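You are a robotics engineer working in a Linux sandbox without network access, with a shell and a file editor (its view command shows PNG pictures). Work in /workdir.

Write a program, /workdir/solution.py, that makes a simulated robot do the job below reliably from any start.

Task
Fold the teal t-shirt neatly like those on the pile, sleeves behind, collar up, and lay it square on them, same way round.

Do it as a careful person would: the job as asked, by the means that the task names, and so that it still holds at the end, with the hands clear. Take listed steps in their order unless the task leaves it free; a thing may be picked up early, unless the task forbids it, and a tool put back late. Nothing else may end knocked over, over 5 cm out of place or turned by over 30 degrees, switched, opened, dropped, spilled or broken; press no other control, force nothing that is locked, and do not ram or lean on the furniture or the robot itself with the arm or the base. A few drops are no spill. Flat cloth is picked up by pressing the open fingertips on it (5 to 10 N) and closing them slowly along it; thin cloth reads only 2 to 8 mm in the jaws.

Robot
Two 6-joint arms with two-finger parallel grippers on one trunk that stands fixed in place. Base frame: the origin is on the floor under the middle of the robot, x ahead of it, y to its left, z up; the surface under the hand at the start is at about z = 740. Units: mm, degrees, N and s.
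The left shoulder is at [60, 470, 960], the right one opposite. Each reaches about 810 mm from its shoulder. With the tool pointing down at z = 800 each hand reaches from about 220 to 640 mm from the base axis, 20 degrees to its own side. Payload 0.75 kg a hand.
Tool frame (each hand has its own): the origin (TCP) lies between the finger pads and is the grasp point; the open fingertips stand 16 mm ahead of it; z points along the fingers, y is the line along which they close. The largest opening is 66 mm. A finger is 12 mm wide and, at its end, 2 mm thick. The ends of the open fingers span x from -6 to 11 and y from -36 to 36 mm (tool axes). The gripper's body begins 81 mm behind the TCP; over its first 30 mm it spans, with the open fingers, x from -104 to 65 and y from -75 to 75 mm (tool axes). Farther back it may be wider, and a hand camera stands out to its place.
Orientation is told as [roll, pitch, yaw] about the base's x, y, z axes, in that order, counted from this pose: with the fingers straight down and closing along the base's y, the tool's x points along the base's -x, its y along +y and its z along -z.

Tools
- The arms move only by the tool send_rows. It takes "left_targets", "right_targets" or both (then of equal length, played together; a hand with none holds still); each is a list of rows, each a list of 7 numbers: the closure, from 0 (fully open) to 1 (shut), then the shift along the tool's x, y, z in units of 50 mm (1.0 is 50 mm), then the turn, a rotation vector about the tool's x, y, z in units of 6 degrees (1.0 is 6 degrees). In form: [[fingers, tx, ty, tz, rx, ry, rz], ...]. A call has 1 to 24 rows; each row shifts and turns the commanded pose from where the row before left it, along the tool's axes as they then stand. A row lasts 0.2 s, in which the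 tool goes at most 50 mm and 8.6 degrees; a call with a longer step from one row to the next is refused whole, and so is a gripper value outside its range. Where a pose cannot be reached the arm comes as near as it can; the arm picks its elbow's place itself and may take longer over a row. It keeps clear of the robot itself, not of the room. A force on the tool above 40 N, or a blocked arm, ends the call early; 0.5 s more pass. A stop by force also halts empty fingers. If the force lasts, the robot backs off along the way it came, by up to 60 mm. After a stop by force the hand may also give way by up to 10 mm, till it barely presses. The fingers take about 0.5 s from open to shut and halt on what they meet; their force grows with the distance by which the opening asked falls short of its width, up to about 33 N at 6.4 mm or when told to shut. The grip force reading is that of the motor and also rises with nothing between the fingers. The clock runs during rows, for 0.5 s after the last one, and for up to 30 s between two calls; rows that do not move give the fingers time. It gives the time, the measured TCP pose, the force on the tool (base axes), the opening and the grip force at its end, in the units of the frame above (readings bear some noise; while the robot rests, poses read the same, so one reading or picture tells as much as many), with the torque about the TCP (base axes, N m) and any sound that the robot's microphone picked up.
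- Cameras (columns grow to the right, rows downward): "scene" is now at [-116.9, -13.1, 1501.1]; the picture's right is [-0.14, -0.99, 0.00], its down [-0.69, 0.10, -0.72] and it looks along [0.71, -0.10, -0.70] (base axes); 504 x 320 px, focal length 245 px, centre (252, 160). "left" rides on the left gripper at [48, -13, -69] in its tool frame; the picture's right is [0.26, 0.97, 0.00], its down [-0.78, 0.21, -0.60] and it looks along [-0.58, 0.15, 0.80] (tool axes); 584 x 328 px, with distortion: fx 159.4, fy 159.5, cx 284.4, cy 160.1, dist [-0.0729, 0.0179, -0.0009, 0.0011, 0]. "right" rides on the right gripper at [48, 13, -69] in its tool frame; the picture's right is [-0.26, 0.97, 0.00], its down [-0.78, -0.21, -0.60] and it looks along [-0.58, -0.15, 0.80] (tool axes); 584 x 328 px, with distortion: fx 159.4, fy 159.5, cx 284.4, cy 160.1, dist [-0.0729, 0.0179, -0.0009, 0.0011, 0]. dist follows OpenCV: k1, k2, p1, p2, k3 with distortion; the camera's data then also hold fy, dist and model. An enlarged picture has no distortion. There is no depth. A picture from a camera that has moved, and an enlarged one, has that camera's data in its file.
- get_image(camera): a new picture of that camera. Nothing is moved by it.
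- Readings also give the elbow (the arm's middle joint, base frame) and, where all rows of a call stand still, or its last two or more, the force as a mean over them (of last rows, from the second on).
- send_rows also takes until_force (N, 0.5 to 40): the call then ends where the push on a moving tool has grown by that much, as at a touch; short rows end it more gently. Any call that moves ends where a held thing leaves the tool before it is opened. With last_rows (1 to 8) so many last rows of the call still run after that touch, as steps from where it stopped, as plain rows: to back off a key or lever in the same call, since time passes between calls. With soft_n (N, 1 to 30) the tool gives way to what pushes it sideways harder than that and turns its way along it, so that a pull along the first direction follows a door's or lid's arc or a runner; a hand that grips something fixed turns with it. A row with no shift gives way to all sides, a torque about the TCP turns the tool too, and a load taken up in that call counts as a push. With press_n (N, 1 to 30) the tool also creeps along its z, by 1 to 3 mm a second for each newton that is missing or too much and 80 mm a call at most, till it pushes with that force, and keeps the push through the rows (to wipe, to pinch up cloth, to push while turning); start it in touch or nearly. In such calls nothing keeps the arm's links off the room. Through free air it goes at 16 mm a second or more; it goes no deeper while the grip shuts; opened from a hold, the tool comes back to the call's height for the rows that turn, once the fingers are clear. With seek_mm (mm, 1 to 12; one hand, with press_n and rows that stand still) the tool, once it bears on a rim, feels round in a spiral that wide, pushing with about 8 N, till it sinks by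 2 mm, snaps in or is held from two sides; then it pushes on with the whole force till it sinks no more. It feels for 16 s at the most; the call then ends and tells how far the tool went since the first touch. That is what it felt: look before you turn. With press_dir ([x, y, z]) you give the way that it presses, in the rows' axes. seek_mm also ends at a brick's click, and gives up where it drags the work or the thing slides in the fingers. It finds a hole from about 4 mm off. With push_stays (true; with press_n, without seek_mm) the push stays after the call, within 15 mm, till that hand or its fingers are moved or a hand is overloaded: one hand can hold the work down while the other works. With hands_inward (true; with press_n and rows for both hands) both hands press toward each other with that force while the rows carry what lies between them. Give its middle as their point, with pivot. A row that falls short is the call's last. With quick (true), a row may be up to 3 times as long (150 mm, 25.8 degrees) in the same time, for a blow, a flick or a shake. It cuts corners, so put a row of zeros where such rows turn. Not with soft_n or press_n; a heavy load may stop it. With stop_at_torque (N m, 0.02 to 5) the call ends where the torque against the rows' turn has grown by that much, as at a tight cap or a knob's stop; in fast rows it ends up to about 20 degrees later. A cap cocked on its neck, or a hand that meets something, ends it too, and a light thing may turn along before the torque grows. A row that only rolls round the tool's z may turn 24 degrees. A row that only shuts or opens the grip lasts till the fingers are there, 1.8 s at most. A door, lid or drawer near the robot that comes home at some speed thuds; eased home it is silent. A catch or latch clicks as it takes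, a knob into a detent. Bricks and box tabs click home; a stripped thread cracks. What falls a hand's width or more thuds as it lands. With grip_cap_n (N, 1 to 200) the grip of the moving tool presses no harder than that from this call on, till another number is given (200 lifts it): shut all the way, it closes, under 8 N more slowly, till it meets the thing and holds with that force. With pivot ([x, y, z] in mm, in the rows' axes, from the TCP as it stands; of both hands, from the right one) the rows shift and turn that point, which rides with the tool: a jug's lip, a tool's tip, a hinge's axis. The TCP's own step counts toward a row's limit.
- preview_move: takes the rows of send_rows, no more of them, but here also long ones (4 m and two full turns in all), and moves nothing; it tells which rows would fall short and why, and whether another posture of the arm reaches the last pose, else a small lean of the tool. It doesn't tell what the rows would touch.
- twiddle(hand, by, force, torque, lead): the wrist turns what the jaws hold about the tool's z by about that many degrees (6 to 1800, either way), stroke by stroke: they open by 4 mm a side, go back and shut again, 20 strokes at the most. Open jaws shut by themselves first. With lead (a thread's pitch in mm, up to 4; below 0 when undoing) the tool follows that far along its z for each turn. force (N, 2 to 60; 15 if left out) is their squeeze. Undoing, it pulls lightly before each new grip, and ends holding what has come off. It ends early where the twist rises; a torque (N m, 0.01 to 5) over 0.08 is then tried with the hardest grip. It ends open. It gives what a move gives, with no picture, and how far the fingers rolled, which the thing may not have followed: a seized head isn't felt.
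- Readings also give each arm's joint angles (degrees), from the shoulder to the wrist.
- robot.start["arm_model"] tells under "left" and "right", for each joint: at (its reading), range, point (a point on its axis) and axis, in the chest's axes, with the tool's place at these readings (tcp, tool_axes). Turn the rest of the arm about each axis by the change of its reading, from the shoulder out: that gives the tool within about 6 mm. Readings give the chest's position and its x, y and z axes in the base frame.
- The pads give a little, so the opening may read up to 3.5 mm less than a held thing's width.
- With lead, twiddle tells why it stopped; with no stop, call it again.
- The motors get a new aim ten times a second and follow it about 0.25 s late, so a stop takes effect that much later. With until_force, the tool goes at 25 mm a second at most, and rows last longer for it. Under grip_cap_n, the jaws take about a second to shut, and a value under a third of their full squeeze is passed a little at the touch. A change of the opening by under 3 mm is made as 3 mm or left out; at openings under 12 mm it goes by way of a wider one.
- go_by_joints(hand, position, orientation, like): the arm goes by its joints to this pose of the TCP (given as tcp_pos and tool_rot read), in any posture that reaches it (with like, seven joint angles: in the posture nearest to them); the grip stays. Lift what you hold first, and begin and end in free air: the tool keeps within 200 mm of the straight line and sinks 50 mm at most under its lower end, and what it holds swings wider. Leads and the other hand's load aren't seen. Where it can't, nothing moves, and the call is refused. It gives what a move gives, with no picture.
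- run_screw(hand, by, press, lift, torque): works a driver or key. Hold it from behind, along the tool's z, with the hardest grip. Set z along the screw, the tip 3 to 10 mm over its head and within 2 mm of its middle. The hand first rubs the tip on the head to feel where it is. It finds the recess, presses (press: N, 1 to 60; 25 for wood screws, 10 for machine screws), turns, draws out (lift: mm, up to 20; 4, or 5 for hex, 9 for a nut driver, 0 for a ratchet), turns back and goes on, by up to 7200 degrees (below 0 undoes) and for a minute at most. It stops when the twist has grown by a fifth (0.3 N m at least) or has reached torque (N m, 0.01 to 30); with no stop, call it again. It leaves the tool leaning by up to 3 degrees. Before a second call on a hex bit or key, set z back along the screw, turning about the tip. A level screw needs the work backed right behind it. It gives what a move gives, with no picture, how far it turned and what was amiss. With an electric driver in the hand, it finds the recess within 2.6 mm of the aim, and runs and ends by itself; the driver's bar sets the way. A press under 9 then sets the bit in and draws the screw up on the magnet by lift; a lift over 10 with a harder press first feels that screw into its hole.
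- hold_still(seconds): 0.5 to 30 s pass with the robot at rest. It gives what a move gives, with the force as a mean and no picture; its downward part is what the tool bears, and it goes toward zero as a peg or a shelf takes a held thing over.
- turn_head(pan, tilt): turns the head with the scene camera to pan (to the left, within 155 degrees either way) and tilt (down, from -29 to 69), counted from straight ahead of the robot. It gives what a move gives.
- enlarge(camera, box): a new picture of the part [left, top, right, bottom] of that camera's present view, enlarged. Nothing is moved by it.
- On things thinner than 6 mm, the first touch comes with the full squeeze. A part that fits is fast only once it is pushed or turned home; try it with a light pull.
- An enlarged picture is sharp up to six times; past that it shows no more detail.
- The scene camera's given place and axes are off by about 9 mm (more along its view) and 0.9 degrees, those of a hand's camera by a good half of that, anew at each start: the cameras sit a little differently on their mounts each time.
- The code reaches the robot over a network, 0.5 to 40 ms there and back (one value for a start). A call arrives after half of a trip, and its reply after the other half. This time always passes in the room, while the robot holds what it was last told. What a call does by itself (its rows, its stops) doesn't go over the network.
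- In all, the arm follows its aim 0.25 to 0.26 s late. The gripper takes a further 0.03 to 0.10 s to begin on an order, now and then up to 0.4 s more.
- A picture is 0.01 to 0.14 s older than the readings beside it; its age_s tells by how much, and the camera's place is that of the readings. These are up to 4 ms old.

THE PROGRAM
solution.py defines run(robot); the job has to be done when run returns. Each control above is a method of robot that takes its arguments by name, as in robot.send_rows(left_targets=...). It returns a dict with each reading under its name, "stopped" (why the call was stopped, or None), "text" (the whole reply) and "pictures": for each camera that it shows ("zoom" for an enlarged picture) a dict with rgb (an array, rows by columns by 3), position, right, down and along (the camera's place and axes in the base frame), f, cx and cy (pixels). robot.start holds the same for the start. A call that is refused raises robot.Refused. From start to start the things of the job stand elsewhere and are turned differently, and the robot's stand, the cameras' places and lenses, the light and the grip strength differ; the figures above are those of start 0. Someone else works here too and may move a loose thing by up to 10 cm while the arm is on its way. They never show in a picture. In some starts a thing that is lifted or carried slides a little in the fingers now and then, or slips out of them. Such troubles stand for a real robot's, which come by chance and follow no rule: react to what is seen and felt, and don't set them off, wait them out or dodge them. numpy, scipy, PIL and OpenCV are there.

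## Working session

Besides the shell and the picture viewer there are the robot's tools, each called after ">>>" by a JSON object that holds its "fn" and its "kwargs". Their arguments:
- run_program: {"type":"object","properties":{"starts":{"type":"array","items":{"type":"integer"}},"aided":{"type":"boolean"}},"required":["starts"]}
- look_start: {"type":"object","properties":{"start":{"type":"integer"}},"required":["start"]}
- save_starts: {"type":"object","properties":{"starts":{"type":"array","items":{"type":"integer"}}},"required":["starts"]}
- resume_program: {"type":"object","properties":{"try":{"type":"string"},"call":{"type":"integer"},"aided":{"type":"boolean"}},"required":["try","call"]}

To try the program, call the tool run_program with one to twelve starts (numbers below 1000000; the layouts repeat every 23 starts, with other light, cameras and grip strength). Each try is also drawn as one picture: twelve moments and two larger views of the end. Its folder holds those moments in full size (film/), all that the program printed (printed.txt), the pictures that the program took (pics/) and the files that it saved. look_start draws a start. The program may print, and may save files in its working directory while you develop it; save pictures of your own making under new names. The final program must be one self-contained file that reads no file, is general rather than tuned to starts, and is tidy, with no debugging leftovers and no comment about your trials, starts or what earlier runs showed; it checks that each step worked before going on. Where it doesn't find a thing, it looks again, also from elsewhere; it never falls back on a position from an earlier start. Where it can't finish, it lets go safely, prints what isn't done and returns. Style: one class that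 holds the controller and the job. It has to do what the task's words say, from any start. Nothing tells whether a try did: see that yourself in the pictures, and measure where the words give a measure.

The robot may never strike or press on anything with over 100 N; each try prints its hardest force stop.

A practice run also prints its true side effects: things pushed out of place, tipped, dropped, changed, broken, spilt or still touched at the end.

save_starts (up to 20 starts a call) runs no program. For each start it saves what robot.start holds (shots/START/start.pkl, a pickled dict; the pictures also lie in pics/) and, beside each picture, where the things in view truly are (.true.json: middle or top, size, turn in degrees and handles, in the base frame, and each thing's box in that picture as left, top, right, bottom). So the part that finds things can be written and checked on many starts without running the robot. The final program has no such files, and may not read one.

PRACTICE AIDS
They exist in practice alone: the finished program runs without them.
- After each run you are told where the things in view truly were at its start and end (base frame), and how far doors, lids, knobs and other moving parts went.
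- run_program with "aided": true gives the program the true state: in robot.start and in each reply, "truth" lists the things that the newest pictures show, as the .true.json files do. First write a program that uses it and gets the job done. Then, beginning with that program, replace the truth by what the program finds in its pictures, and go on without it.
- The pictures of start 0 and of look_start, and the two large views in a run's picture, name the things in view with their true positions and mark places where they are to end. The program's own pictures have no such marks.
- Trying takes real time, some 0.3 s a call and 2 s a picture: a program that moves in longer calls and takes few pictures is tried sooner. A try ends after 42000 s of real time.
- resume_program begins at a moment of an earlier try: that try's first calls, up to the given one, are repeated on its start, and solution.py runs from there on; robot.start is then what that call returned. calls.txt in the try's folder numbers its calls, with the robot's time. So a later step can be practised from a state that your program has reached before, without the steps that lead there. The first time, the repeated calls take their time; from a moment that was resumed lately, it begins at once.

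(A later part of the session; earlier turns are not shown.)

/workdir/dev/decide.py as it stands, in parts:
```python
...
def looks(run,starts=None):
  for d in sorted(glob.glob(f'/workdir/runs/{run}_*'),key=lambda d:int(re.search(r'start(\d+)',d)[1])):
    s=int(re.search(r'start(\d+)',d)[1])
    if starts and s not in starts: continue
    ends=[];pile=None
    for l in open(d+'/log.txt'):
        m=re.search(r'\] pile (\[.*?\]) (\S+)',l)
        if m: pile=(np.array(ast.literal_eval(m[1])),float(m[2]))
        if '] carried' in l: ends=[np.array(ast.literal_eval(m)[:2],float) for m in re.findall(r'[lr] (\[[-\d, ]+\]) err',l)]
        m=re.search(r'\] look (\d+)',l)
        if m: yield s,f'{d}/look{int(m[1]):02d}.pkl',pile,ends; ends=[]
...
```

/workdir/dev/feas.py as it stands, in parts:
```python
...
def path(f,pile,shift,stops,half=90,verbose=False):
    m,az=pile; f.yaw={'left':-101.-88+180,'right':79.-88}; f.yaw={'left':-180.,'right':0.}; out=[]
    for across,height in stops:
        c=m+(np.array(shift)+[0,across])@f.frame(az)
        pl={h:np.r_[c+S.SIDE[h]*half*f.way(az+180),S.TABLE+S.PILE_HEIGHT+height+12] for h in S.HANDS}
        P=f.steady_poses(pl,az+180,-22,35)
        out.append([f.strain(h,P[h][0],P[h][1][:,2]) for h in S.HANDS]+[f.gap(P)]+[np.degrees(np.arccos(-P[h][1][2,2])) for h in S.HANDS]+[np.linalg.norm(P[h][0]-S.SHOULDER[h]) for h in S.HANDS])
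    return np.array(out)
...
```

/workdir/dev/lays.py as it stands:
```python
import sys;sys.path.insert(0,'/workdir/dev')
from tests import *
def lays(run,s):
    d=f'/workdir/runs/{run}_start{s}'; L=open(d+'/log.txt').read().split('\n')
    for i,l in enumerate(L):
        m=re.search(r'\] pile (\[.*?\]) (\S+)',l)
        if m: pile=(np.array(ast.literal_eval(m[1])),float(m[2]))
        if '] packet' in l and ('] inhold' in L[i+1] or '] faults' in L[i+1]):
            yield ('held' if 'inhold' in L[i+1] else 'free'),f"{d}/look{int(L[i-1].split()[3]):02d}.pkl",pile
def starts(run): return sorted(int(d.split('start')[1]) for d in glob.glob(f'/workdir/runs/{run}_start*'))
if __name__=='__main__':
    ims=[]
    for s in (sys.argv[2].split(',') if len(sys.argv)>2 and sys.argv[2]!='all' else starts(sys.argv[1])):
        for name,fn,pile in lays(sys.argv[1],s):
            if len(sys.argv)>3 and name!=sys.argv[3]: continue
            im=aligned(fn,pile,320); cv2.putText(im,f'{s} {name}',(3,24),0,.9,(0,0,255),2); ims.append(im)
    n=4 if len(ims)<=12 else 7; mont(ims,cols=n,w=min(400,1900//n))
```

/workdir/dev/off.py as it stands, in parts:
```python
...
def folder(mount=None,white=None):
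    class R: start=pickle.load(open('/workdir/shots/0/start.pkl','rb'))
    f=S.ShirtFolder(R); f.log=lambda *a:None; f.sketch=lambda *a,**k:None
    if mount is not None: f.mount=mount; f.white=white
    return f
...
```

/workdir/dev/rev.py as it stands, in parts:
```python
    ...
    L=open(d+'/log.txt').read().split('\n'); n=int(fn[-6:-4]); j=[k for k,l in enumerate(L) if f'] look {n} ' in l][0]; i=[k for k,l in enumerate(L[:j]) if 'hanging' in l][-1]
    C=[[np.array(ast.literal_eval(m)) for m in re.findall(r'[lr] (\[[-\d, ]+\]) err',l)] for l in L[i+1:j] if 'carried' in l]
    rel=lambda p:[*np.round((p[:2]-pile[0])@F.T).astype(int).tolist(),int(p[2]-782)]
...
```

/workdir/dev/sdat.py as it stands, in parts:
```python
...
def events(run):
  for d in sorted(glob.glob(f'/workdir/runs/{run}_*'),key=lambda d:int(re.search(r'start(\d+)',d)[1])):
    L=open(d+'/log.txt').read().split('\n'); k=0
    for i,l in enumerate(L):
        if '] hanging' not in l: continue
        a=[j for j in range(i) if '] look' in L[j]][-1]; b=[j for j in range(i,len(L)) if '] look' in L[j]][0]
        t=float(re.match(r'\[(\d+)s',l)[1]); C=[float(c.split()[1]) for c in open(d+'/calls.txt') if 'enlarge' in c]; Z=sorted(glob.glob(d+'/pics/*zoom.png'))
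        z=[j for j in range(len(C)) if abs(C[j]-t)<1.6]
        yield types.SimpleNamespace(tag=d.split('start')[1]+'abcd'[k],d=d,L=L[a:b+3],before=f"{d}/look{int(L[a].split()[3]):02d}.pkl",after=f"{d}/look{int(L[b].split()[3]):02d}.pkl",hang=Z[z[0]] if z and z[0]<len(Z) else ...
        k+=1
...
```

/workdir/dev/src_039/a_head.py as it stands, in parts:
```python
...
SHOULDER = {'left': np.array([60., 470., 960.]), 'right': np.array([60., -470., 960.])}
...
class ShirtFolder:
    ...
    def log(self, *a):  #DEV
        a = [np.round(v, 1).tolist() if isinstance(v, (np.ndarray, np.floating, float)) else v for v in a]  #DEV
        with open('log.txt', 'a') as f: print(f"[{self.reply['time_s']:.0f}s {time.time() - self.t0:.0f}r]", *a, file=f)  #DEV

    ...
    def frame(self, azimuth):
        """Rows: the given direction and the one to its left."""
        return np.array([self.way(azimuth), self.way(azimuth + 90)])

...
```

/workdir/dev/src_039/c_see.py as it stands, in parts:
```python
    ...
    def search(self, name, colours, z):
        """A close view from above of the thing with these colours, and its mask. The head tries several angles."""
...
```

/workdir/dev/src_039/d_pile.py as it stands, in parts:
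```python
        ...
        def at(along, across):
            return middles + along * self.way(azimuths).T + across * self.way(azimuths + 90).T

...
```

View /workdir/pics/b2.png

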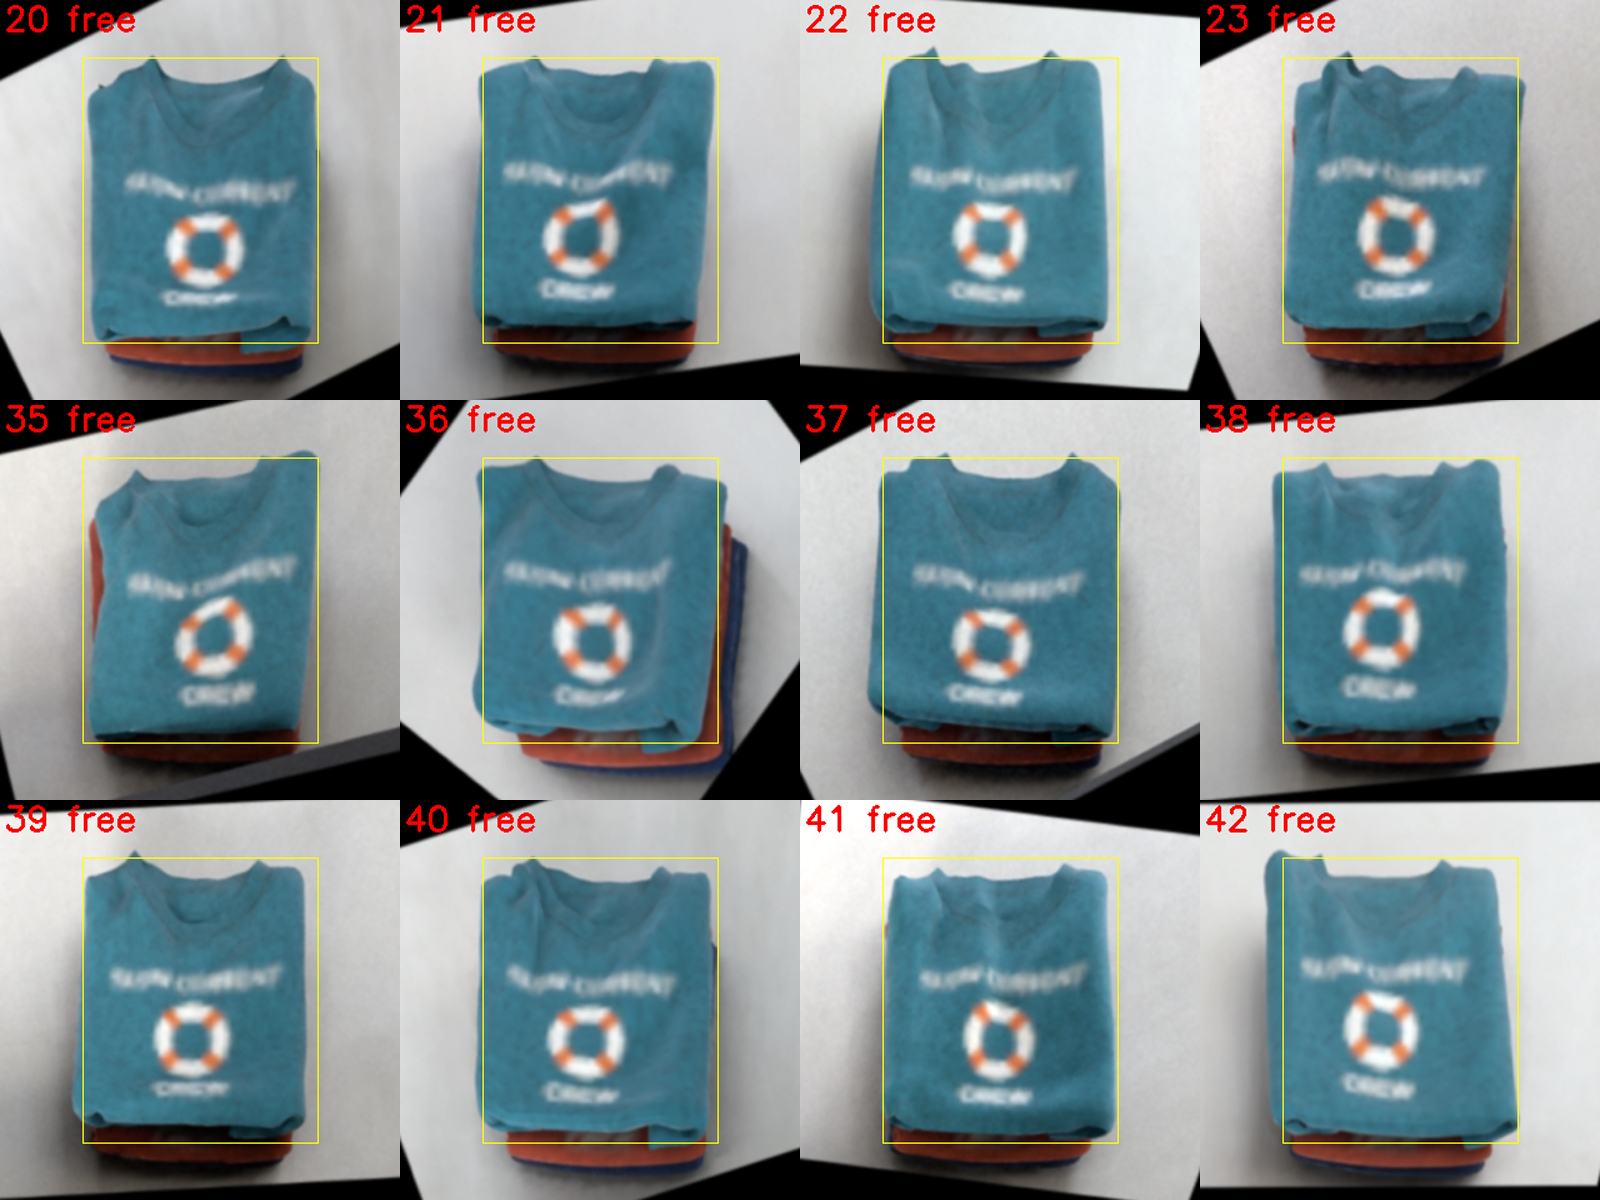

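View /workdir/runs/039_start35/film.png

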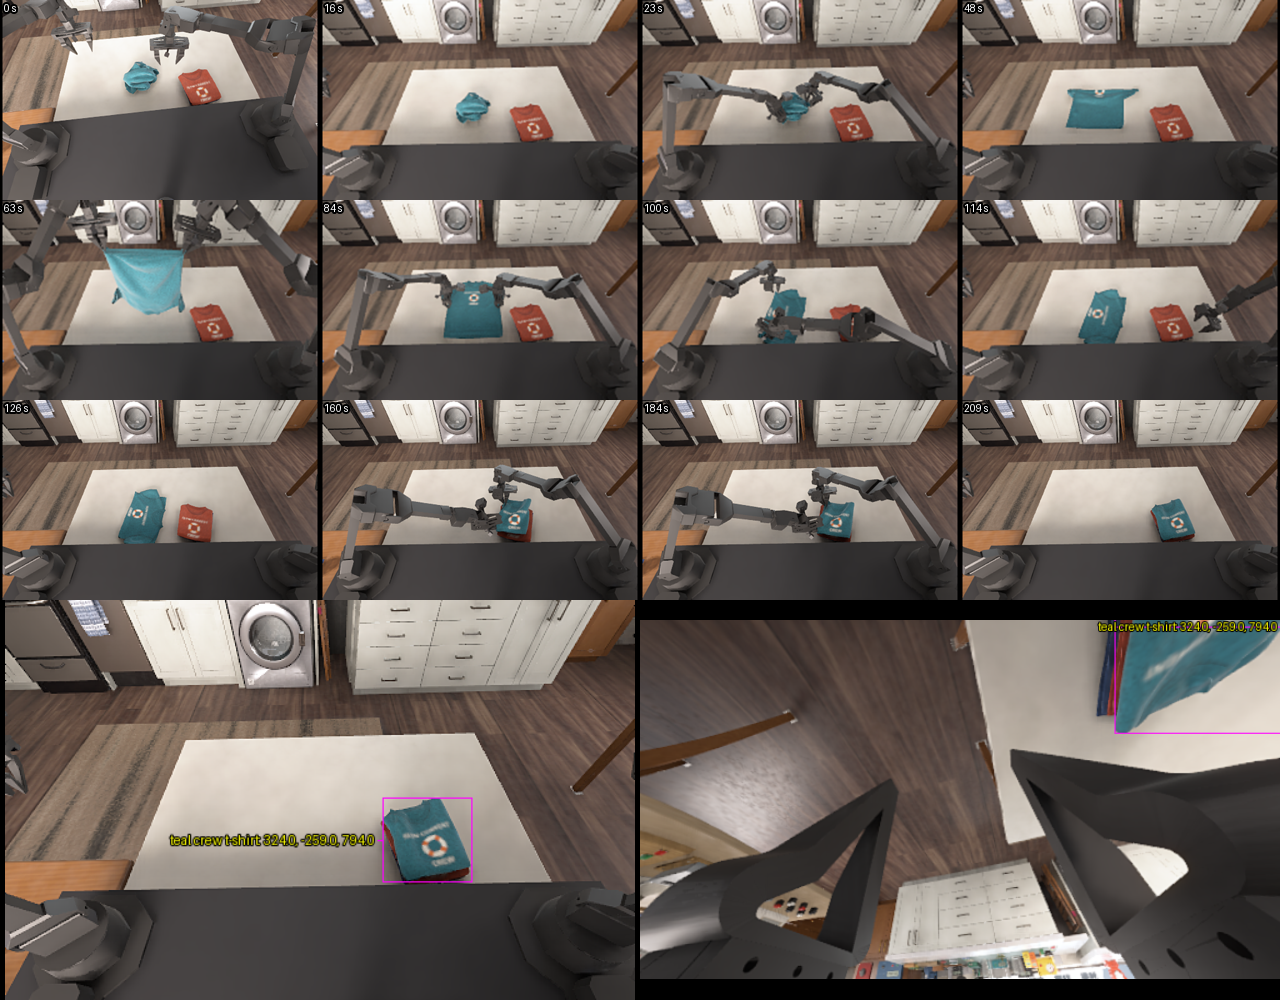

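```bash
cd /workdir; cat > dev/sh3.py <<'E'
import sys;sys.path.insert(0,'/workdir/dev')
from lays import *
f=folder(np.zeros(6),np.ones(3)); rows=[]
for run in sys.argv[1:]:
  for s in starts(run):
    L=open(f'/workdir/runs/{run}_start{s}/log.txt').read().split('\n'); first=False
    for i,l in enumerate(L):
        m=re.search(r'\] pile (\[.*?\]) (\S+)',l)
        if m: pile=(np.array(ast.literal_eval(m[1])),float(m[2]))
        if '] hanging' in l: first=True; car=[]
        if first and '] carried' in l: car.append([ast.literal_eval(v) for v in re.findall(r'(\[[-\d, ]+\])',l[l.index('|'):])])
        if first and '] inhold' in l:
            first=False; o=np.array(ast.literal_eval(re.search(r'(\[\[.*?\]\])',l)[1])); F=f.frame(pile[1]); at=lambda a,b:pile[0]+np.array([a,b])@F
            rl=np.linalg.norm(at(-90,-113)-S.SHOULDER['left'][:2]); rr=np.linalg.norm(at(72,78)-S.SHOULDER['right'][:2]); r2=np.linalg.norm(at(88,250)-S.SHOULDER['right'][:2])
            e=lambda c,k:np.r_[F@c[k][:2],c[k][2]].round().astype(int).tolist()
            dz=[c[0][2]-c[3][2] for c in car]
            al=[int(round(F[0]@((np.array(c[0][:2])+c[3][:2])/2-pile[0]))) for c in car]
            rows.append((o[:,0].mean(),f"{run} {s:2d} L{s%23:2d} pile {pile[0][0]:.0f} {pile[0][1]:.0f} {pile[1]:4.0f} reach l{rl:.0f} r{rr:.0f} r250 {r2:.0f} nearx {at(-90,-113)[0]:.0f} off {o[:,0].mean():5.1f} right {o[0,1]:5.1f} dz(l-r) {dz} along {al}"))
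for k,t in sorted(rows): print(t)
E
python3 dev/sh3.py 036 037 038 039
```

```text
037  8 L 8 pile 502 -204  -43 reach l758 r612 r250 780 nearx 359 off  -5.5 right  -9.8 dz(l-r) [-13, -1, 4, -12, 7] along [-10, -7, -6, -4, -6]
036  6 L 6 pile 455 -190  -25 reach l771 r587 r250 746 nearx 325 off  -4.2 right  -7.3 dz(l-r) [-15, -4, 9, -17, -1] along [-6, -4, -3, 0, -3]
038  9 L 9 pile 383 -155    0 reach l774 r557 r250 699 nearx 293 off  -4.0 right  15.5 dz(l-r) [-4, -10, 6, -14, 3] along [-6, -6, -3, 0, -6]
038  5 L 5 pile 409 -244  -52 reach l742 r505 r250 676 nearx 265 off  -3.3 right -13.6 dz(l-r) [-12, -12, 7, -15, 17] along [-5, -5, -5, -1, -7]
038  0 L 0 pile 388 -215  -31 reach l760 r516 r250 680 nearx 253 off  -3.1 right  13.5 dz(l-r) [-23, 3, -4, -3, -2] along [-5, -6, -4, -3, -6]
037 17 L17 pile 466 -142  -15 reach l755 r627 r250 779 nearx 349 off  -1.4 right   7.4 dz(l-r) [-15, 14, -7, -14, 0] along [-1, -4, -4, 0, -3]
038 18 L18 pile 409 -136    7 reach l779 r587 r250 718 nearx 333 off  -1.3 right  16.1 dz(l-r) [-23, 13, -13, -10, -1] along [-2, -2, -3, -4, -5]
038  5 L 5 pile 431 -231  -50 reach l739 r531 r250 702 nearx 286 off  -1.3 right -10.7 dz(l-r) [-10, -14, -8, 7, 18] along [-6, -3, -1, 3, 0]
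036 31 L 8 pile 501 -215  -38 reach l779 r610 r250 775 nearx 361 off  -1.0 right  -8.8 dz(l-r) [-17, 1, 6, -14, 0] along [-8, -5, -3, -2, -7]
038 13 L13 pile 514 -237  -56 reach l761 r599 r250 770 nearx 370 off  -1.0 right -17.5 dz(l-r) [-22, -4, -5, 4, 2] along [-6, -6, -4, -3, -7]
038  0 L 0 pile 386 -208  -31 reach l753 r518 r250 683 nearx 251 off  -0.9 right   7.8 dz(l-r) [-25, 6, -5, -3, 1] along [-2, -4, -2, 1, -5]
037  6 L 6 pile 463 -194  -30 reach l767 r591 r250 752 nearx 329 off   0.3 right  -1.5 dz(l-r) [-8, 10, -14, -12, -1] along [-6, -7, -4, 1, -7]
038  3 L 3 pile 380 -155   -1 reach l770 r556 r250 699 nearx 288 off   0.6 right  11.9 dz(l-r) [-10, -6, 6, -21, 5] along [-3, -1, 0, 5, -2]
038  7 L 7 pile 367 -194  -13 reach l778 r519 r250 672 nearx 254 off   0.7 right   9.6 dz(l-r) [-11, -5, -5, -8, 4] along [-3, -4, -3, -3, -5]
039 40 L17 pile 467 -138  -18 reach l745 r630 r250 785 nearx 346 off   0.8 right   7.7 dz(l-r) [-11, -1, 6, -19, -2] along [-3, -3, -3, 1, -3]
039 42 L19 pile 462 -136    0 reach l784 r628 r250 762 nearx 372 off   1.5 right   0.5 dz(l-r) [-6, -5, 6, -18, 0] along [-4, -4, 0, -2, -4]
036 33 L10 pile 416 -238  -38 reach l772 r524 r250 690 nearx 276 off   1.6 right  -0.8 dz(l-r) [-12, -5, 3, -19, 9] along [-11, -9, -6, -4, -10]
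036 18 L18 pile 404 -134   10 reach l781 r585 r250 711 nearx 335 off   1.8 right  18.0 dz(l-r) [-9, -3, 1, -17, -2] along [0, 0, -1, -1, -3]
039 23 L 0 pile 380 -213  -25 reach l771 r514 r250 675 nearx 251 off   2.6 right  11.2 dz(l-r) [-17, -3, -2, -4, -1] along [-3, -6, -3, 0, -5]
038  7 L 7 pile 367 -194  -13 reach l778 r518 r250 672 nearx 254 off   2.6 right   8.6 dz(l-r) [-19, 1, -2, -6, 1] along [-5, -5, -5, -1, -5]
036  7 L 7 pile 368 -194  -12 reach l781 r518 r250 671 nearx 255 off   5.2 right   9.3 dz(l-r) [-10, -9, 7, -10, -7] along [-1, -3, -2, -1, -4]
039 39 L16 pile 347 -153   -4 reach l754 r534 r250 684 nearx 250 off   5.7 right  12.2 dz(l-r) [-12, -6, -4, -3, 3] along [-3, -3, 1, 5, -2]
038 14 L14 pile 354 -240  -28 reach l783 r474 r250 638 nearx 221 off   5.9 right  -3.3 dz(l-r) [-22, -4, 8, -20, 3] along [-3, -4, -5, -1, -4]
037 33 L10 pile 415 -238  -34 reach l782 r525 r250 689 nearx 277 off   7.2 right  16.9 dz(l-r) [-13, -3, 3, -11, 4] along [-6, -6, -3, -3, -6]
038  2 L 2 pile 329 -240  -31 reach l771 r453 r250 619 nearx 193 off   7.2 right  -3.8 dz(l-r) [-23, -8, 7, -7, -1] along [-4, -6, -4, 1, -5]
039 20 L20 pile 421 -214  -27 reach l778 r545 r250 706 nearx 289 off   7.3 right   9.2 dz(l-r) [-15, -4, 0, -8, -5] along [-3, -5, -5, -2, -5]
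039 38 L15 pile 385 -139   -6 reach l746 r570 r250 720 nearx 284 off   7.6 right  11.4 dz(l-r) [-12, -7, 3, -19, 5] along [-2, -4, -2, 2, -5]
036  2 L 2 pile 329 -240  -31 reach l771 r453 r250 619 nearx 193 off   7.6 right  -1.5 dz(l-r) [-16, -7, 8, -7, -1] along [-1, -3, -1, 4, -2]
039 37 L14 pile 353 -241  -28 reach l785 r474 r250 636 nearx 221 off   7.6 right   2.4 dz(l-r) [-15, -6, 7, -18, 0] along [-3, -5, -3, 1, -3]
037 10 L10 pile 419 -234  -36 reach l775 r530 r250 695 nearx 280 off   7.7 right  13.9 dz(l-r) [-8, -7, 1, -14, 7] along [-8, -7, -4, -2, -6]
036 14 L14 pile 354 -240  -28 reach l783 r474 r250 638 nearx 221 off   7.7 right   0.3 dz(l-r) [-15, -4, 8, -18, 1] along [-3, -4, -4, -2, -5]
038  9 L 9 pile 387 -153    0 reach l773 r561 r250 703 nearx 297 off   8.0 right  23.5 dz(l-r) [-6, -10, 4, -20, 7] along [-7, -6, -4, 0, -5]
036 17 L17 pile 448 -140   -7 reach l766 r616 r250 761 nearx 345 off   8.2 right   8.9 dz(l-r) [-10, -6, 5, -19, 1] along [-2, -3, -3, -1, -3]
038 13 L13 pile 518 -243  -53 reach l775 r603 r250 774 nearx 373 off   8.3 right  -6.4 dz(l-r) [-23, -6, 2, 1, 4] along [-6, -5, -3, -1, -5]
039 22 L22 pile 400 -139    3 reach l770 r580 r250 717 nearx 316 off   8.3 right  10.0 dz(l-r) [-13, -6, -7, -4, 3] along [-1, -4, -2, 0, -2]
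037 24 L 1 pile 339 -192  -12 reach l773 r499 r250 654 nearx 228 off   8.4 right  10.7 dz(l-r) [-8, -10, -5, -9, 12] along [-1, -4, -2, -3, -4]
037 15 L15 pile 383 -142   -6 reach l749 r566 r250 716 nearx 282 off   8.4 right  11.8 dz(l-r) [-10, 4, -7, -15, 0] along [-2, -6, -3, 1, -4]
038 16 L16 pile 357 -148   -6 reach l747 r543 r250 695 nearx 255 off   8.5 right   9.5 dz(l-r) [-14, -4, 6, -16, 6] along [-2, -5, -3, 1, -4]
037  4 L 4 pile 505 -224  -42 reach l777 r607 r250 774 nearx 362 off   9.1 right  -8.9 dz(l-r) [-17, -19, 13, -7, 7] along [-8, -8, -5, -2, -5]
037 15 L15 pile 383 -142   -6 reach l749 r566 r250 716 nearx 282 off   9.5 right  15.7 dz(l-r) [-8, -5, 4, -13, 0] along [-2, -3, -2, 2, -3]
038  1 L 1 pile 333 -185   -7 reach l775 r500 r250 652 nearx 229 off   9.5 right   9.6 dz(l-r) [-9, -12, -2, -1, 2] along [-1, 0, 1, -2, -5]
039 21 L21 pile 344 -170   -8 reach l760 r518 r250 672 nearx 238 off  10.2 right   8.8 dz(l-r) [-15, -4, 3, -9, 0] along [-2, 0, 0, 0, -4]
039 36 L13 pile 523 -252  -54 reach l783 r604 r250 774 nearx 379 off  10.3 right -17.6 dz(l-r) [-16, -3, -9, 1, 4] along [-6, -5, -4, -2, -6]
036 19 L19 pile 460 -136    0 reach l784 r627 r250 761 nearx 370 off  10.5 right  12.0 dz(l-r) [-13, -6, 2, -14, 1] along [-4, -2, 0, 2, -2]
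036 24 L 1 pile 343 -194  -11 reach l777 r500 r250 655 nearx 233 off  10.5 right  16.7 dz(l-r) [-5, -9, -12, 0, 5] along [1, -2, 2, 2, -3]
037 19 L19 pile 462 -137   -4 reach l776 r628 r250 767 nearx 364 off  11.2 right  12.3 dz(l-r) [-8, -4, -7, -1, -3] along [-4, -3, 0, 1, -3]
038  2 L 2 pile 329 -239  -32 reach l769 r453 r250 620 nearx 193 off  11.8 right   1.8 dz(l-r) [-19, -5, 5, -8, 1] along [0, -2, 0, 6, -2]
038 11 L11 pile 429 -176  -11 reach l783 r578 r250 726 nearx 319 off  12.8 right  14.8 dz(l-r) [-18, 2, -4, -7, 0] along [-2, -6, -5, -1, -4]
037 24 L 1 pile 338 -195  -14 reach l769 r495 r250 653 nearx 223 off  13.4 right  10.8 dz(l-r) [-13, -8, -8, 2, 6] along [-3, -3, -2, -1, -5]
037  6 L 6 pile 475 -191  -30 reach l768 r603 r250 764 nearx 341 off  13.5 right  -7.8 dz(l-r) [-26, 13, 1, -11, -2] along [-1, -2, -3, 1, -4]
038 16 L16 pile 351 -153   -8 reach l745 r535 r250 690 nearx 245 off  13.6 right  11.7 dz(l-r) [-17, -2, 7, -19, 6] along [-3, -5, -3, 3, -3]
037 11 L11 pile 434 -152   -4 reach l779 r597 r250 738 nearx 337 off  14.2 right  22.3 dz(l-r) [-11, 11, -7, -17, 0] along [-4, -5, -4, -3, -5]
038  1 L 1 pile 336 -185  -11 reach l767 r501 r250 657 nearx 225 off  14.8 right   8.2 dz(l-r) [-13, -10, -6, -2, 2] along [-2, -3, -5, 0, -5]
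038 11 L11 pile 429 -175  -11 reach l782 r578 r250 726 nearx 318 off  15.6 right   9.9 dz(l-r) [-19, 0, 8, -20, 1] along [-4, -5, -4, 1, -4]
039 41 L18 pile 405 -125    6 reach l765 r593 r250 727 nearx 328 off  16.6 right  19.4 dz(l-r) [-8, 2, 4, -18, -1] along [-1, -2, -2, 0, -2]
037  9 L 9 pile 387 -139    1 reach l763 r571 r250 712 nearx 300 off  17.1 right  20.8 dz(l-r) [-14, -4, 9, -23, 7] along [-8, -5, -5, -1, -5]
037 19 L19 pile 460 -133   -1 reach l777 r629 r250 766 nearx 368 off  18.8 right   8.6 dz(l-r) [-11, -6, 0, -4, -4] along [-5, -3, 1, 4, -1]
036 11 L11 pile 429 -177  -10 reach l787 r577 r250 724 nearx 321 off  20.9 right   9.0 dz(l-r) [-17, 15, -9, -8, -6] along [-1, -3, -1, 1, -4]
037 12 L12 pile 329 -164  -21 reach l723 r507 r250 672 nearx 205 off  24.0 right  25.5 dz(l-r) [-16, -3, -4, -9, 3] along [-1, -2, -1, -1, -4]
037 12 L12 pile 329 -164  -21 reach l723 r507 r250 672 nearx 205 off  24.4 right  10.4 dz(l-r) [-15, -2, -7, -10, 4] along [-2, -2, -1, -2, -4]
036 12 L12 pile 329 -162  -23 reach l714 r507 r250 674 nearx 201 off  25.1 right  22.1 dz(l-r) [-14, -4, -5, -9, 1] along [0, -3, 0, -2, -4]
039 35 L12 pile 328 -174  -14 reach l748 r503 r250 662 nearx 213 off  27.2 right  21.5 dz(l-r) [-14, -9, -2, -10, 14] along [-3, -2, -3, -2, -6]
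```

```bash
cd /workdir && ls && ls dev dev/src && wc -l dev/src/*.py && cat dev/final.py && cat dev/build.sh
```

```text
__pycache__
dev
pics
runs
shots
solution.py
start0
dev:
bias.py
build.sh
c1.py
cal32.py
cal32b.py
decide.py
e1.py
e10.py
e11.py
e2.py
e3.py
e4.py
e5.py
e6.py
e7.py
e8.py
e9.py
feas.py
fin.py
final.py
first.py
flap.py
flow.py
flt.py
h.py
hang.py
held.py
hrect.py
inhold.py
lays.py
lib.py
looks.py
m1.py
mock.py
mock2.py
mont.py
neat.py
off.py
ortho.py
plan.py
pushes.py
pz.py
rel.py
rev.py
roll.py
sdat.py
seq.py
sh3.py
shear.py
shear2.py
show.sh
src
src_025
src_026
src_027
src_030
src_031
src_033
src_035
src_036
src_037
src_038
src_039
strip.py
sum.py
t32.py
tang.py
tests.py
tfin.py
top.py
vis.py
x.sh
x1.py
xdat.py

dev/src:
a_head.py
b_move.py
c_see.py
d_pile.py
e_shirt.py
f_hold.py
g_job.py
  136 dev/src/a_head.py
   71 dev/src/b_move.py
  144 dev/src/c_see.py
  137 dev/src/d_pile.py
  114 dev/src/e_shirt.py
  137 dev/src/f_hold.py
  262 dev/src/g_job.py
 1001 total
import glob,re
s=''.join(open(f).read() for f in sorted(glob.glob('/workdir/dev/src/[a-r]_*.py')))
s=''.join(l for l in s.splitlines(True) if not l.rstrip().endswith('#DEV'))
s=re.sub(r'\n{3,}(?= )','\n\n',s)
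open('/workdir/solution.py','w').write(s); print(s.count('\n'),'lines')
cd /workdir; cat dev/src/[a-r]_*.py > solution.py; python3 -m py_compile solution.py && wc -l solution.py
```

```bash
cd /workdir && cat dev/src/a_head.py dev/src/b_move.py dev/src/c_see.py
```

```text
"""Folds the teal t-shirt and lays it on the pile of folded shirts.

Lengths are in mm and angles in degrees, in the base frame. A hand's place is that of its
fingertips. Left and right of the shirt are as seen with its front up and its collar far.
"""
import itertools
import re
from contextlib import suppress
from types import SimpleNamespace
import time  #DEV

import cv2
import numpy as np
from scipy.ndimage import map_coordinates
from scipy.optimize import least_squares
from scipy.spatial.transform import Rotation

HANDS = ('left', 'right')
SIDE = {'left': 1., 'right': -1.}
SHOULDER = {'left': np.array([60., 470., 960.]), 'right': np.array([60., -470., 960.])}
PARK = {'left': np.array([300., 640., 1034.]), 'right': np.array([300., -640., 1034.])}
DOWN = np.diag([-1., 1., -1.])      # tool axes with the fingers straight down
TIP = 16.                           # from the TCP to the fingertips
WRIST = 216.                        # from the wrist to the fingertips
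ARM = 606.                          # from the shoulder to the wrist, stretched out
JAWS = 66.
GRIPPER = np.array(list(itertools.product((-104., 65.), (-75., 75.), (-97., -130.))))    # its body, from the fingertips
TABLE = 740.
NEAREST = 232.                      # fingertips stay this far ahead, clear of the robot's deck
HEAD_POSES = ((0., 50.), (-25., 55.), (25., 55.), (0., 62.))
MAP_ORIGIN = np.array([140., -620.])    # views from above: row = x, column = y, 1 mm a pixel
MAP_SHAPE = (760, 1240)
PILE_HEIGHT = 42.
PILE_SIZE = np.array([229., 189.])
PILE_GYRATION = 105.
STAND_OFF = 38.                     # from where a pushing hand comes down to where it meets the pile
PACKET_LEVEL = TABLE + PILE_HEIGHT + 18     # where the folded shirt is widest when it lies on the pile
PARALLAX = 12.                      # its lowest layers seem to reach this much nearer than they do
BODY = 156.                         # half the width of the shirt's body
FOLD = 90.                          # from the shirt's centre line to each side fold
HEM = -293.                         # along the shirt, from the middle of its print
CREASE = -73.                       # where the hands lift the shirt to halve it
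HALVED = -86.                       # where the rounded edge of that fold then lies
COLLAR = 133.
SHOULDER_LINE = ((0, 40, 52, 132, 160), (COLLAR - 13, COLLAR - 8, COLLAR, COLLAR - 33, COLLAR - 42))
# The hands' way over the pile: how far left of its middle and how high. Going right, the hanging shirt is drawn
# over the pile's edge, which smooths it and tucks its right side under; coming back lays its front on top.
LAY = (((215, 205), (120, 140)), ((20, 145),), ((-113, 190), (-113, 140)), ((-60, 124), (15, 56), (32, 42), (76, 22)))
LIFT = ((45, 150), (75, 300))
STEPS = 30                          # looks and moves for one fold, at most
ATTEMPTS = 3


def run(robot):
    ShirtFolder(robot).run()


class ShirtFolder:
    def __init__(self, robot):
        self.robot = robot
        self.reply = robot.start
        self.aim = {h: self.measured(h) for h in HANDS}
        self.opening = {h: JAWS for h in HANDS}
        self.yaw = {}                   # of each holding hand, from the line between the hands
        self.misses = 0
        self.ends = []                  # where the shirt was last let go, the newer tip first
        self.kinds = []                 # of the holds by which it has been laid out
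        self.head = None
        self.overview = None
        self.mount = np.zeros(6)
        self.white = np.ones(3)
        self.table = np.ones(MAP_SHAPE, bool)
        self.near = NEAREST
        self.pile = None                # its middle and the azimuth of its collar
        self.home = None                # the same before it was first pushed
        self.t0 = time.time(); self.truth = []; self.shots = 0  #DEV

    def log(self, *a):  #DEV
        a = [np.round(v, 1).tolist() if isinstance(v, (np.ndarray, np.floating, float)) else v for v in a]  #DEV
        with open('log.txt', 'a') as f: print(f"[{self.reply['time_s']:.0f}s {time.time() - self.t0:.0f}r]", *a, file=f)  #DEV

    def say(self, tag):  #DEV
        self.log(tag, *[f"| {h[0]} {np.round(self.measured(h)[0]).astype(int).tolist()} err {np.round(self.measured(h)[0] - self.aim[h][0]).astype(int).tolist()} F {np.round(self.reply[h + '_contact_force']).astype(int).tolist()} w {self.reply[h + '_grip_width']} g {self.reply[h + '_gripper_force']:.0f}" for h in HANDS])  #DEV

    def true(self, name):  #DEV
        return next(({k: np.array(v).tolist() for k, v in t.items() if k in ('centre', 'yaw', 'own_corners', 'neck', 'lies_open', 'top_z', 'corners')} for t in self.truth if name in t['name']), None)  #DEV

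    # ---------------------------------------------------------------- geometry

    @staticmethod
    def way(azimuth):
        return np.array([np.cos(np.radians(azimuth)), np.sin(np.radians(azimuth))])

    @staticmethod
    def azimuth(vector):
        return float(np.degrees(np.arctan2(vector[1], vector[0])))

    @staticmethod
    def wrap(angle, period=360.):
        return (angle + period / 2) % period - period / 2

    def frame(self, azimuth):
        """Rows: the given direction and the one to its left."""
        return np.array([self.way(azimuth), self.way(azimuth + 90)])

    def tilt(self, toward, angle):
        """The turn that makes fingers which point down point toward an azimuth."""
        return Rotation.from_rotvec(np.array([*self.way(toward - 90), 0]) * np.radians(angle)).as_matrix()

    def tool(self, yaw, lean=0.):
        """Tool axes for jaws that close level and across the azimuth yaw."""
        return self.tilt(yaw, lean) @ Rotation.from_euler('z', yaw, degrees=True).as_matrix() @ DOWN

    @staticmethod
    def strain(hand, place, fingers):
        """How far the arm is past its limits with the fingers pointing these ways; below 0 it is at ease."""
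        wrist = place - WRIST * fingers - SHOULDER[hand]
        level, length = np.linalg.norm(wrist[..., :2], axis=-1), np.linalg.norm(wrist, axis=-1)
        rise, elbow = np.degrees([np.arctan2(wrist[..., 2], level), np.arccos(np.minimum(1, length / ARM))])
        dip = np.degrees(np.arctan2(-fingers[..., 2], (fingers[..., :2] * wrist[..., :2]).sum(-1) / level))
        bend = dip + rise - elbow
        return np.max([length - ARM + 18, 4 * (12.5 - rise - elbow), 2 * (14 - bend), 2 * (bend - 120)], 0)

    def gap(self, poses):
        """The room between the two grippers' bodies."""
        left, right = (place + GRIPPER @ axes.T for place, axes in (poses[h] for h in HANDS))
        ways = self.way(np.arange(0, 360, 5))
        return ((left[:, :2] @ ways).min(0) - (right[:, :2] @ ways).max(0)).max()

    def pose(self, hand, place, axes):
        """The asked pose, with the tool tilted from or toward the shoulder as far as the arm needs."""
        place, angles = np.array(place, float), np.arange(-45, 88)
        tilts = self.tilt(self.azimuth(place - SHOULDER[hand]), angles[:, None]) @ axes
        strain = np.maximum(self.strain(hand, place, tilts[..., 2]), 1000 * (tilts[:, 2, 2] + .05))
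        return place, tilts[np.argmin(100 * strain.clip(0) + np.abs(angles))]

    # ---------------------------------------------------------------- moving

    def measured(self, hand):
        axes = Rotation.from_euler('xyz', self.reply[hand + '_tool_rot'], degrees=True).as_matrix() @ DOWN
        return np.array(self.reply[hand + '_tcp_pos']) + TIP * axes[:, 2], axes

    def move(self, *legs, step=48., rows=1, opening=None, gently=False, **options):
        """Goes through the legs, each a dict of hand: pose. False if the robot stopped early or fell well short."""
        hands = [h for h in HANDS if any(h in leg for leg in legs)]
        at = {h: (self.aim[h][0] - TIP * self.aim[h][1][:, 2], self.aim[h][1]) for h in hands}
        table = {h: [] for h in hands}
        for leg in legs:
            self.aim.update(leg)
            shift = {h: self.aim[h][0] - TIP * self.aim[h][1][:, 2] - at[h][0] for h in hands}
            turn = {h: Rotation.from_matrix(at[h][1].T @ self.aim[h][1]).as_rotvec() for h in hands}
            count = int(np.ceil(max(rows, *(np.linalg.norm(v) / step for v in shift.values()),
                                    *(np.degrees(np.linalg.norm(v)) / 8.4 / max(1, step / 50) for v in turn.values()))))
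            for h, _ in itertools.product(hands, range(count)):
                place, axes = at[h]
                table[h].append(np.r_[axes.T @ shift[h] / 50, np.degrees(turn[h]) / 6] / count)
                at[h] = place + shift[h] / count, axes @ Rotation.from_rotvec(turn[h] / count).as_matrix()
        for h in hands:
            before, self.opening[h] = self.opening[h], self.opening[h] if opening is None else opening
            openings = np.linspace(before if gently else self.opening[h], self.opening[h], len(table[h]) + 1)[1:]
            table[h] = np.c_[1 - openings / JAWS, table[h]].tolist()
        shortfalls = []
        for first in range(0, len(table[hands[0]]), 24):
            self.reply = self.robot.send_rows(**{h + '_targets': table[h][first:first + 24] for h in hands}, **options)
            shortfalls += map(float, re.findall(r'short by ([\d.]+) mm', self.reply['text']))
            if self.reply['stopped'] or 'out of reach' in self.reply['text']: self.log('STOP', (self.reply['stopped'] or '')[:110], [l[:150] for l in self.reply['text'].split('\n') if 'out of reach' in l])  #DEV
            failed = self.reply['stopped'] or max(shortfalls, default=0) > 12
            if failed:
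                break
        if failed or shortfalls:
            self.aim.update({h: self.measured(h) for h in hands})
        return not failed

    def shifted(self, hands, by):
        return {h: (self.aim[h][0] + by, self.aim[h][1]) for h in hands}

    def park(self, hands=HANDS):
        """Lifts the hands and takes them out of the camera's way."""
        raised = {h: self.pose(h, np.maximum(self.aim[h][0], [-np.inf, -np.inf, TABLE + 150]), self.aim[h][1]) for h in hands}
        self.move(raised, {h: (PARK[h], DOWN) for h in hands})
        for h in hands:
            for _ in range(3):
                try:
                    self.reply = self.robot.go_by_joints(hand=h, position=(PARK[h] + [0, 0, TIP]).tolist(), orientation=[0, 0, 0])
                    self.aim[h] = PARK[h], DOWN
                    break
                except self.robot.Refused:
                    self.move(self.shifted([h], (PARK[h] - self.aim[h][0]) / 3), {h: (PARK[h], DOWN)})

    def touch_down(self, goals, opening, force):
        """Sets the fingertips down at the goals, hand: (place, axes), and presses."""
        poses = {h: self.pose(h, *goal) for h, goal in goals.items()}
        self.move({h: self.pose(h, place + [0, 0, 130], axes) for h, (place, axes) in poses.items()},
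                  {h: (place + [0, 0, 40], axes) for h, (place, axes) in poses.items()}, opening=opening)
        lag = {h: np.clip(self.aim[h][0] - self.measured(h)[0], -12, 12) * [1, 1, 0] for h in goals}
        self.move({h: (place + lag[h] + [0, 0, 7 + 14 * np.linalg.norm(axes[:2, 2])], axes) for h, (place, axes) in poses.items()}, rows=3)
        self.say('near')  #DEV
        for _ in range(6):
            heights = {h: self.measured(h)[0][2] for h in goals}
            self.move(self.shifted(goals, [0, 0, -2.5]), rows=3, press_n=force)
            for h in goals:
                place, axes = self.aim[h]
                self.aim[h] = place + axes[:, 2] * (self.measured(h)[0][2] - 2 - place[2]) / axes[2, 2], axes
            if all(heights[h] - self.measured(h)[0][2] < 4 for h in goals):
                break
        self.say('pressed')  #DEV

    # ---------------------------------------------------------------- seeing

    def camera(self, picture, mount=None):
        """The 3 x 4 matrix of a picture, corrected for how the camera sits on its mount."""
        mount = self.mount if mount is None else mount
        axes = np.array([picture[k] for k in ('right', 'down', 'along')], float)
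        place = np.array(picture['position']) + mount[3:] @ axes
        axes = Rotation.from_rotvec(np.radians(mount[:3])).as_matrix() @ axes
        lens = np.array([[picture['f'], 0, picture['cx'] - .5], [0, picture['f'], picture['cy'] - .5], [0, 0, 1]])
        return lens @ np.c_[axes, -axes @ place]

    def pixels(self, picture, points, mount=None):
        matrix = self.camera(picture, mount)
        seen = np.asarray(points, float) @ matrix[:, :3].T + matrix[:, 3]
        return seen[..., :2] / seen[..., 2:]

    def turn_head(self, pan, tilt):
        if (pan, tilt) != self.head:
            self.head, self.reply = (pan, tilt), self.robot.turn_head(pan=pan, tilt=tilt)
        self.overview = self.robot.get_image(camera='scene')['pictures']['scene']

    def photograph(self, low, high, z=TABLE):
        """An enlarged picture of the level rectangle between two corners."""
        spots = self.pixels(self.overview, [(x, y, z) for x in (low[0], high[0]) for y in (low[1], high[1])])
        size = self.overview['rgb'].shape[1::-1]
        box = [*np.clip(spots.min(0), 0, size), *np.clip(spots.max(0) + 1, 0, size)]
        reply = self.robot.enlarge(camera='scene', box=[int(v) for v in box])
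        self.truth = reply.get('truth', [])  #DEV
        return reply['pictures']['zoom']

    def from_above(self, picture, z):
        """The picture laid onto the plane at height z, with the table's white as 1."""
        plane = np.array([[0, 1, MAP_ORIGIN[0]], [1, 0, MAP_ORIGIN[1]], [0, 0, z], [0, 0, 1]])
        view = cv2.warpPerspective(picture['rgb'], self.camera(picture) @ plane, MAP_SHAPE[::-1],
                                   flags=cv2.INTER_LINEAR | cv2.WARP_INVERSE_MAP)
        return (cv2.GaussianBlur(view, (0, 0), 1) / self.white).astype(np.float32)

    @staticmethod
    def disc(radius):
        return cv2.getStructuringElement(cv2.MORPH_ELLIPSE, (2 * radius + 1,) * 2)

    def blob(self, mask):
        """The largest patch of a mask, with its holes filled."""
        mask = cv2.morphologyEx(mask.astype(np.uint8), cv2.MORPH_OPEN, self.disc(2))
        mask = cv2.morphologyEx(mask, cv2.MORPH_CLOSE, self.disc(3))
        outlines = cv2.findContours(mask, cv2.RETR_EXTERNAL, cv2.CHAIN_APPROX_NONE)[0]
        return cv2.drawContours(np.zeros_like(mask), sorted(outlines, key=cv2.contourArea)[-1:], -1, 1, -1) > 0

    @staticmethod
    def points(mask):
        return np.argwhere(mask) + MAP_ORIGIN

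    @staticmethod
    def holds(mask, points):
        """Whether the mask is set at each of the points."""
        index = np.clip(np.round(np.asarray(points) - MAP_ORIGIN).astype(int), 0, np.subtract(MAP_SHAPE, 1))
        return mask[index[..., 0], index[..., 1]]

    @staticmethod
    def teal(view):
        red, green, blue = np.moveaxis(view, -1, 0)
        return (red < .8 * green) & (blue > .92 * green) & (blue < 1.4 * green + .02) & (green > .025)

    @staticmethod
    def colourfulness(view):
        return 1 - view.min(-1) / (view.max(-1) + 1e-3)

    def survey_table(self):
        """Takes the table's colour and outline; returns where it is bare."""
        self.white = np.ones(3)
        view = self.from_above(self.overview, TABLE)
        self.white = np.median(view[160:620, 170:1070].reshape(-1, 3), 0)
        view = cv2.GaussianBlur(view / self.white, (0, 0), 3)
        bare = (self.colourfulness(view) < .1) & (view[..., 1] > .55)
        bare[:int(NEAREST - MAP_ORIGIN[0]) - 10] = False
        bare = cv2.morphologyEx(bare.astype(np.uint8), cv2.MORPH_OPEN, self.disc(15)) > 0
        left, top, width, height = cv2.boundingRect(self.blob(bare).astype(np.uint8))
        self.near = max(NEAREST, top + MAP_ORIGIN[0] + 8)
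        self.table = np.zeros(MAP_SHAPE, bool)
        self.table[top * (self.near > NEAREST + 15):top + height, left:left + width] = True
        self.log('table', top + MAP_ORIGIN[0], top + height + MAP_ORIGIN[0], left + MAP_ORIGIN[1], left + width + MAP_ORIGIN[1], self.white)  #DEV
        return bare & self.table

    def sight_fingertip(self, hand):
        """Where the near corner of the shut fingertips is and where a picture shows it, if it does."""
        place, axes = self.measured(hand)
        corner = place + 11 * axes[:, 0]
        picture = self.photograph(corner[:2] - 70, corner[:2] + 70, corner[2])
        expected, beside, ahead = self.pixels(picture, [corner, corner + axes[:, 1], corner + axes[:, 2]])
        scale = np.linalg.norm(beside - expected)
        image = cv2.GaussianBlur(picture['rgb'], (0, 0), 1) / self.white
        dark = (image[..., 1] < .68 * np.percentile(image[..., 1], 75)) & (self.colourfulness(image) < .25)
        finger = np.argwhere(self.blob(dark))[:, ::-1]
        finger = finger[np.linalg.norm(finger - expected, axis=1) < 64 * scale]
        if len(finger) < 200:
            return None
        lead = finger @ (ahead - expected) / np.linalg.norm(ahead - expected)
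        seen = finger[lead > lead.max() - 3].mean(0)
        return (picture, corner, seen, scale) if np.linalg.norm(seen - expected) < 48 * scale else None

    def calibrate(self):
        """Finds how the head camera sits on its mount from the sight of the fingertips over bare table."""
        self.turn_head(*HEAD_POSES[0])
        room = cv2.distanceTransform(self.survey_table().astype(np.uint8), cv2.DIST_L2, 5)
        eye, z = np.array(self.overview['position']), TABLE + 95
        spots = {h: [] for h in HANDS}
        for h, wish in itertools.product(HANDS, ((520, 400), (540, 260), (500, 110))):
            grid = np.array([(x, SIDE[h] * y) for x in range(460, 600, 20) for y in range(110, 500, 20)], float)
            backdrop = eye[:2] + (grid - eye[:2]) * (eye[2] - TABLE) / (eye[2] - z)
            cost = (np.linalg.norm(grid * [1, SIDE[h]] - wish, axis=1) + 20 * np.maximum(0, 50 - self.holds(room, backdrop))
                    + 3 * np.maximum(0, np.linalg.norm(grid - SHOULDER[h][:2], axis=1) - 580))
            spots[h].append([*grid[np.argmin(cost)], z])
        sights = []
        for pair in zip(*spots.values()):
            self.move({h: self.pose(h, spot, self.tool(self.azimuth(spot - eye), 3)) for h, spot in zip(HANDS, pair)}, opening=0)
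            sights += filter(None, map(self.sight_fingertip, HANDS))

        def misfit(mount):
            errors = [(self.pixels(picture, place, mount) - seen) / scale / 3 for picture, place, seen, scale in sights]
            return np.concatenate([*errors, mount[:3] / .7, mount[3:] / 6])

        self.mount = least_squares(misfit, np.zeros(6), loss='soft_l1').x
        self.log('mount', self.mount, 'res', misfit(self.mount)[:-6] * 3)  #DEV
        self.park()

    def search(self, name, colours, z):
        """A close view from above of the thing with these colours, and its mask. The head tries several angles."""
        for head in HEAD_POSES:
            self.turn_head(*head)
            points = self.points(self.blob(colours(self.from_above(self.overview, z)) & self.table))
            if len(points) > 8000:
                picture = self.photograph(points.min(0) - 35, points.max(0) + 35, z)
                self.picture = picture  #DEV
                view = self.from_above(picture, z)
                mask = self.blob(colours(view) & self.table)
                if mask.sum() > 8000:
                    return view, mask
        raise RuntimeError(f'{name} is not to be seen')

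    def rectangle(self, points):
        """Middle, azimuth of the longer side, and (length, width) of the rectangle around points."""
        middle, size, azimuth = cv2.minAreaRect(points.astype(np.float32))
        return np.array(middle), azimuth + 90 * (size[1] > size[0]), np.array(sorted(size)[::-1])
```

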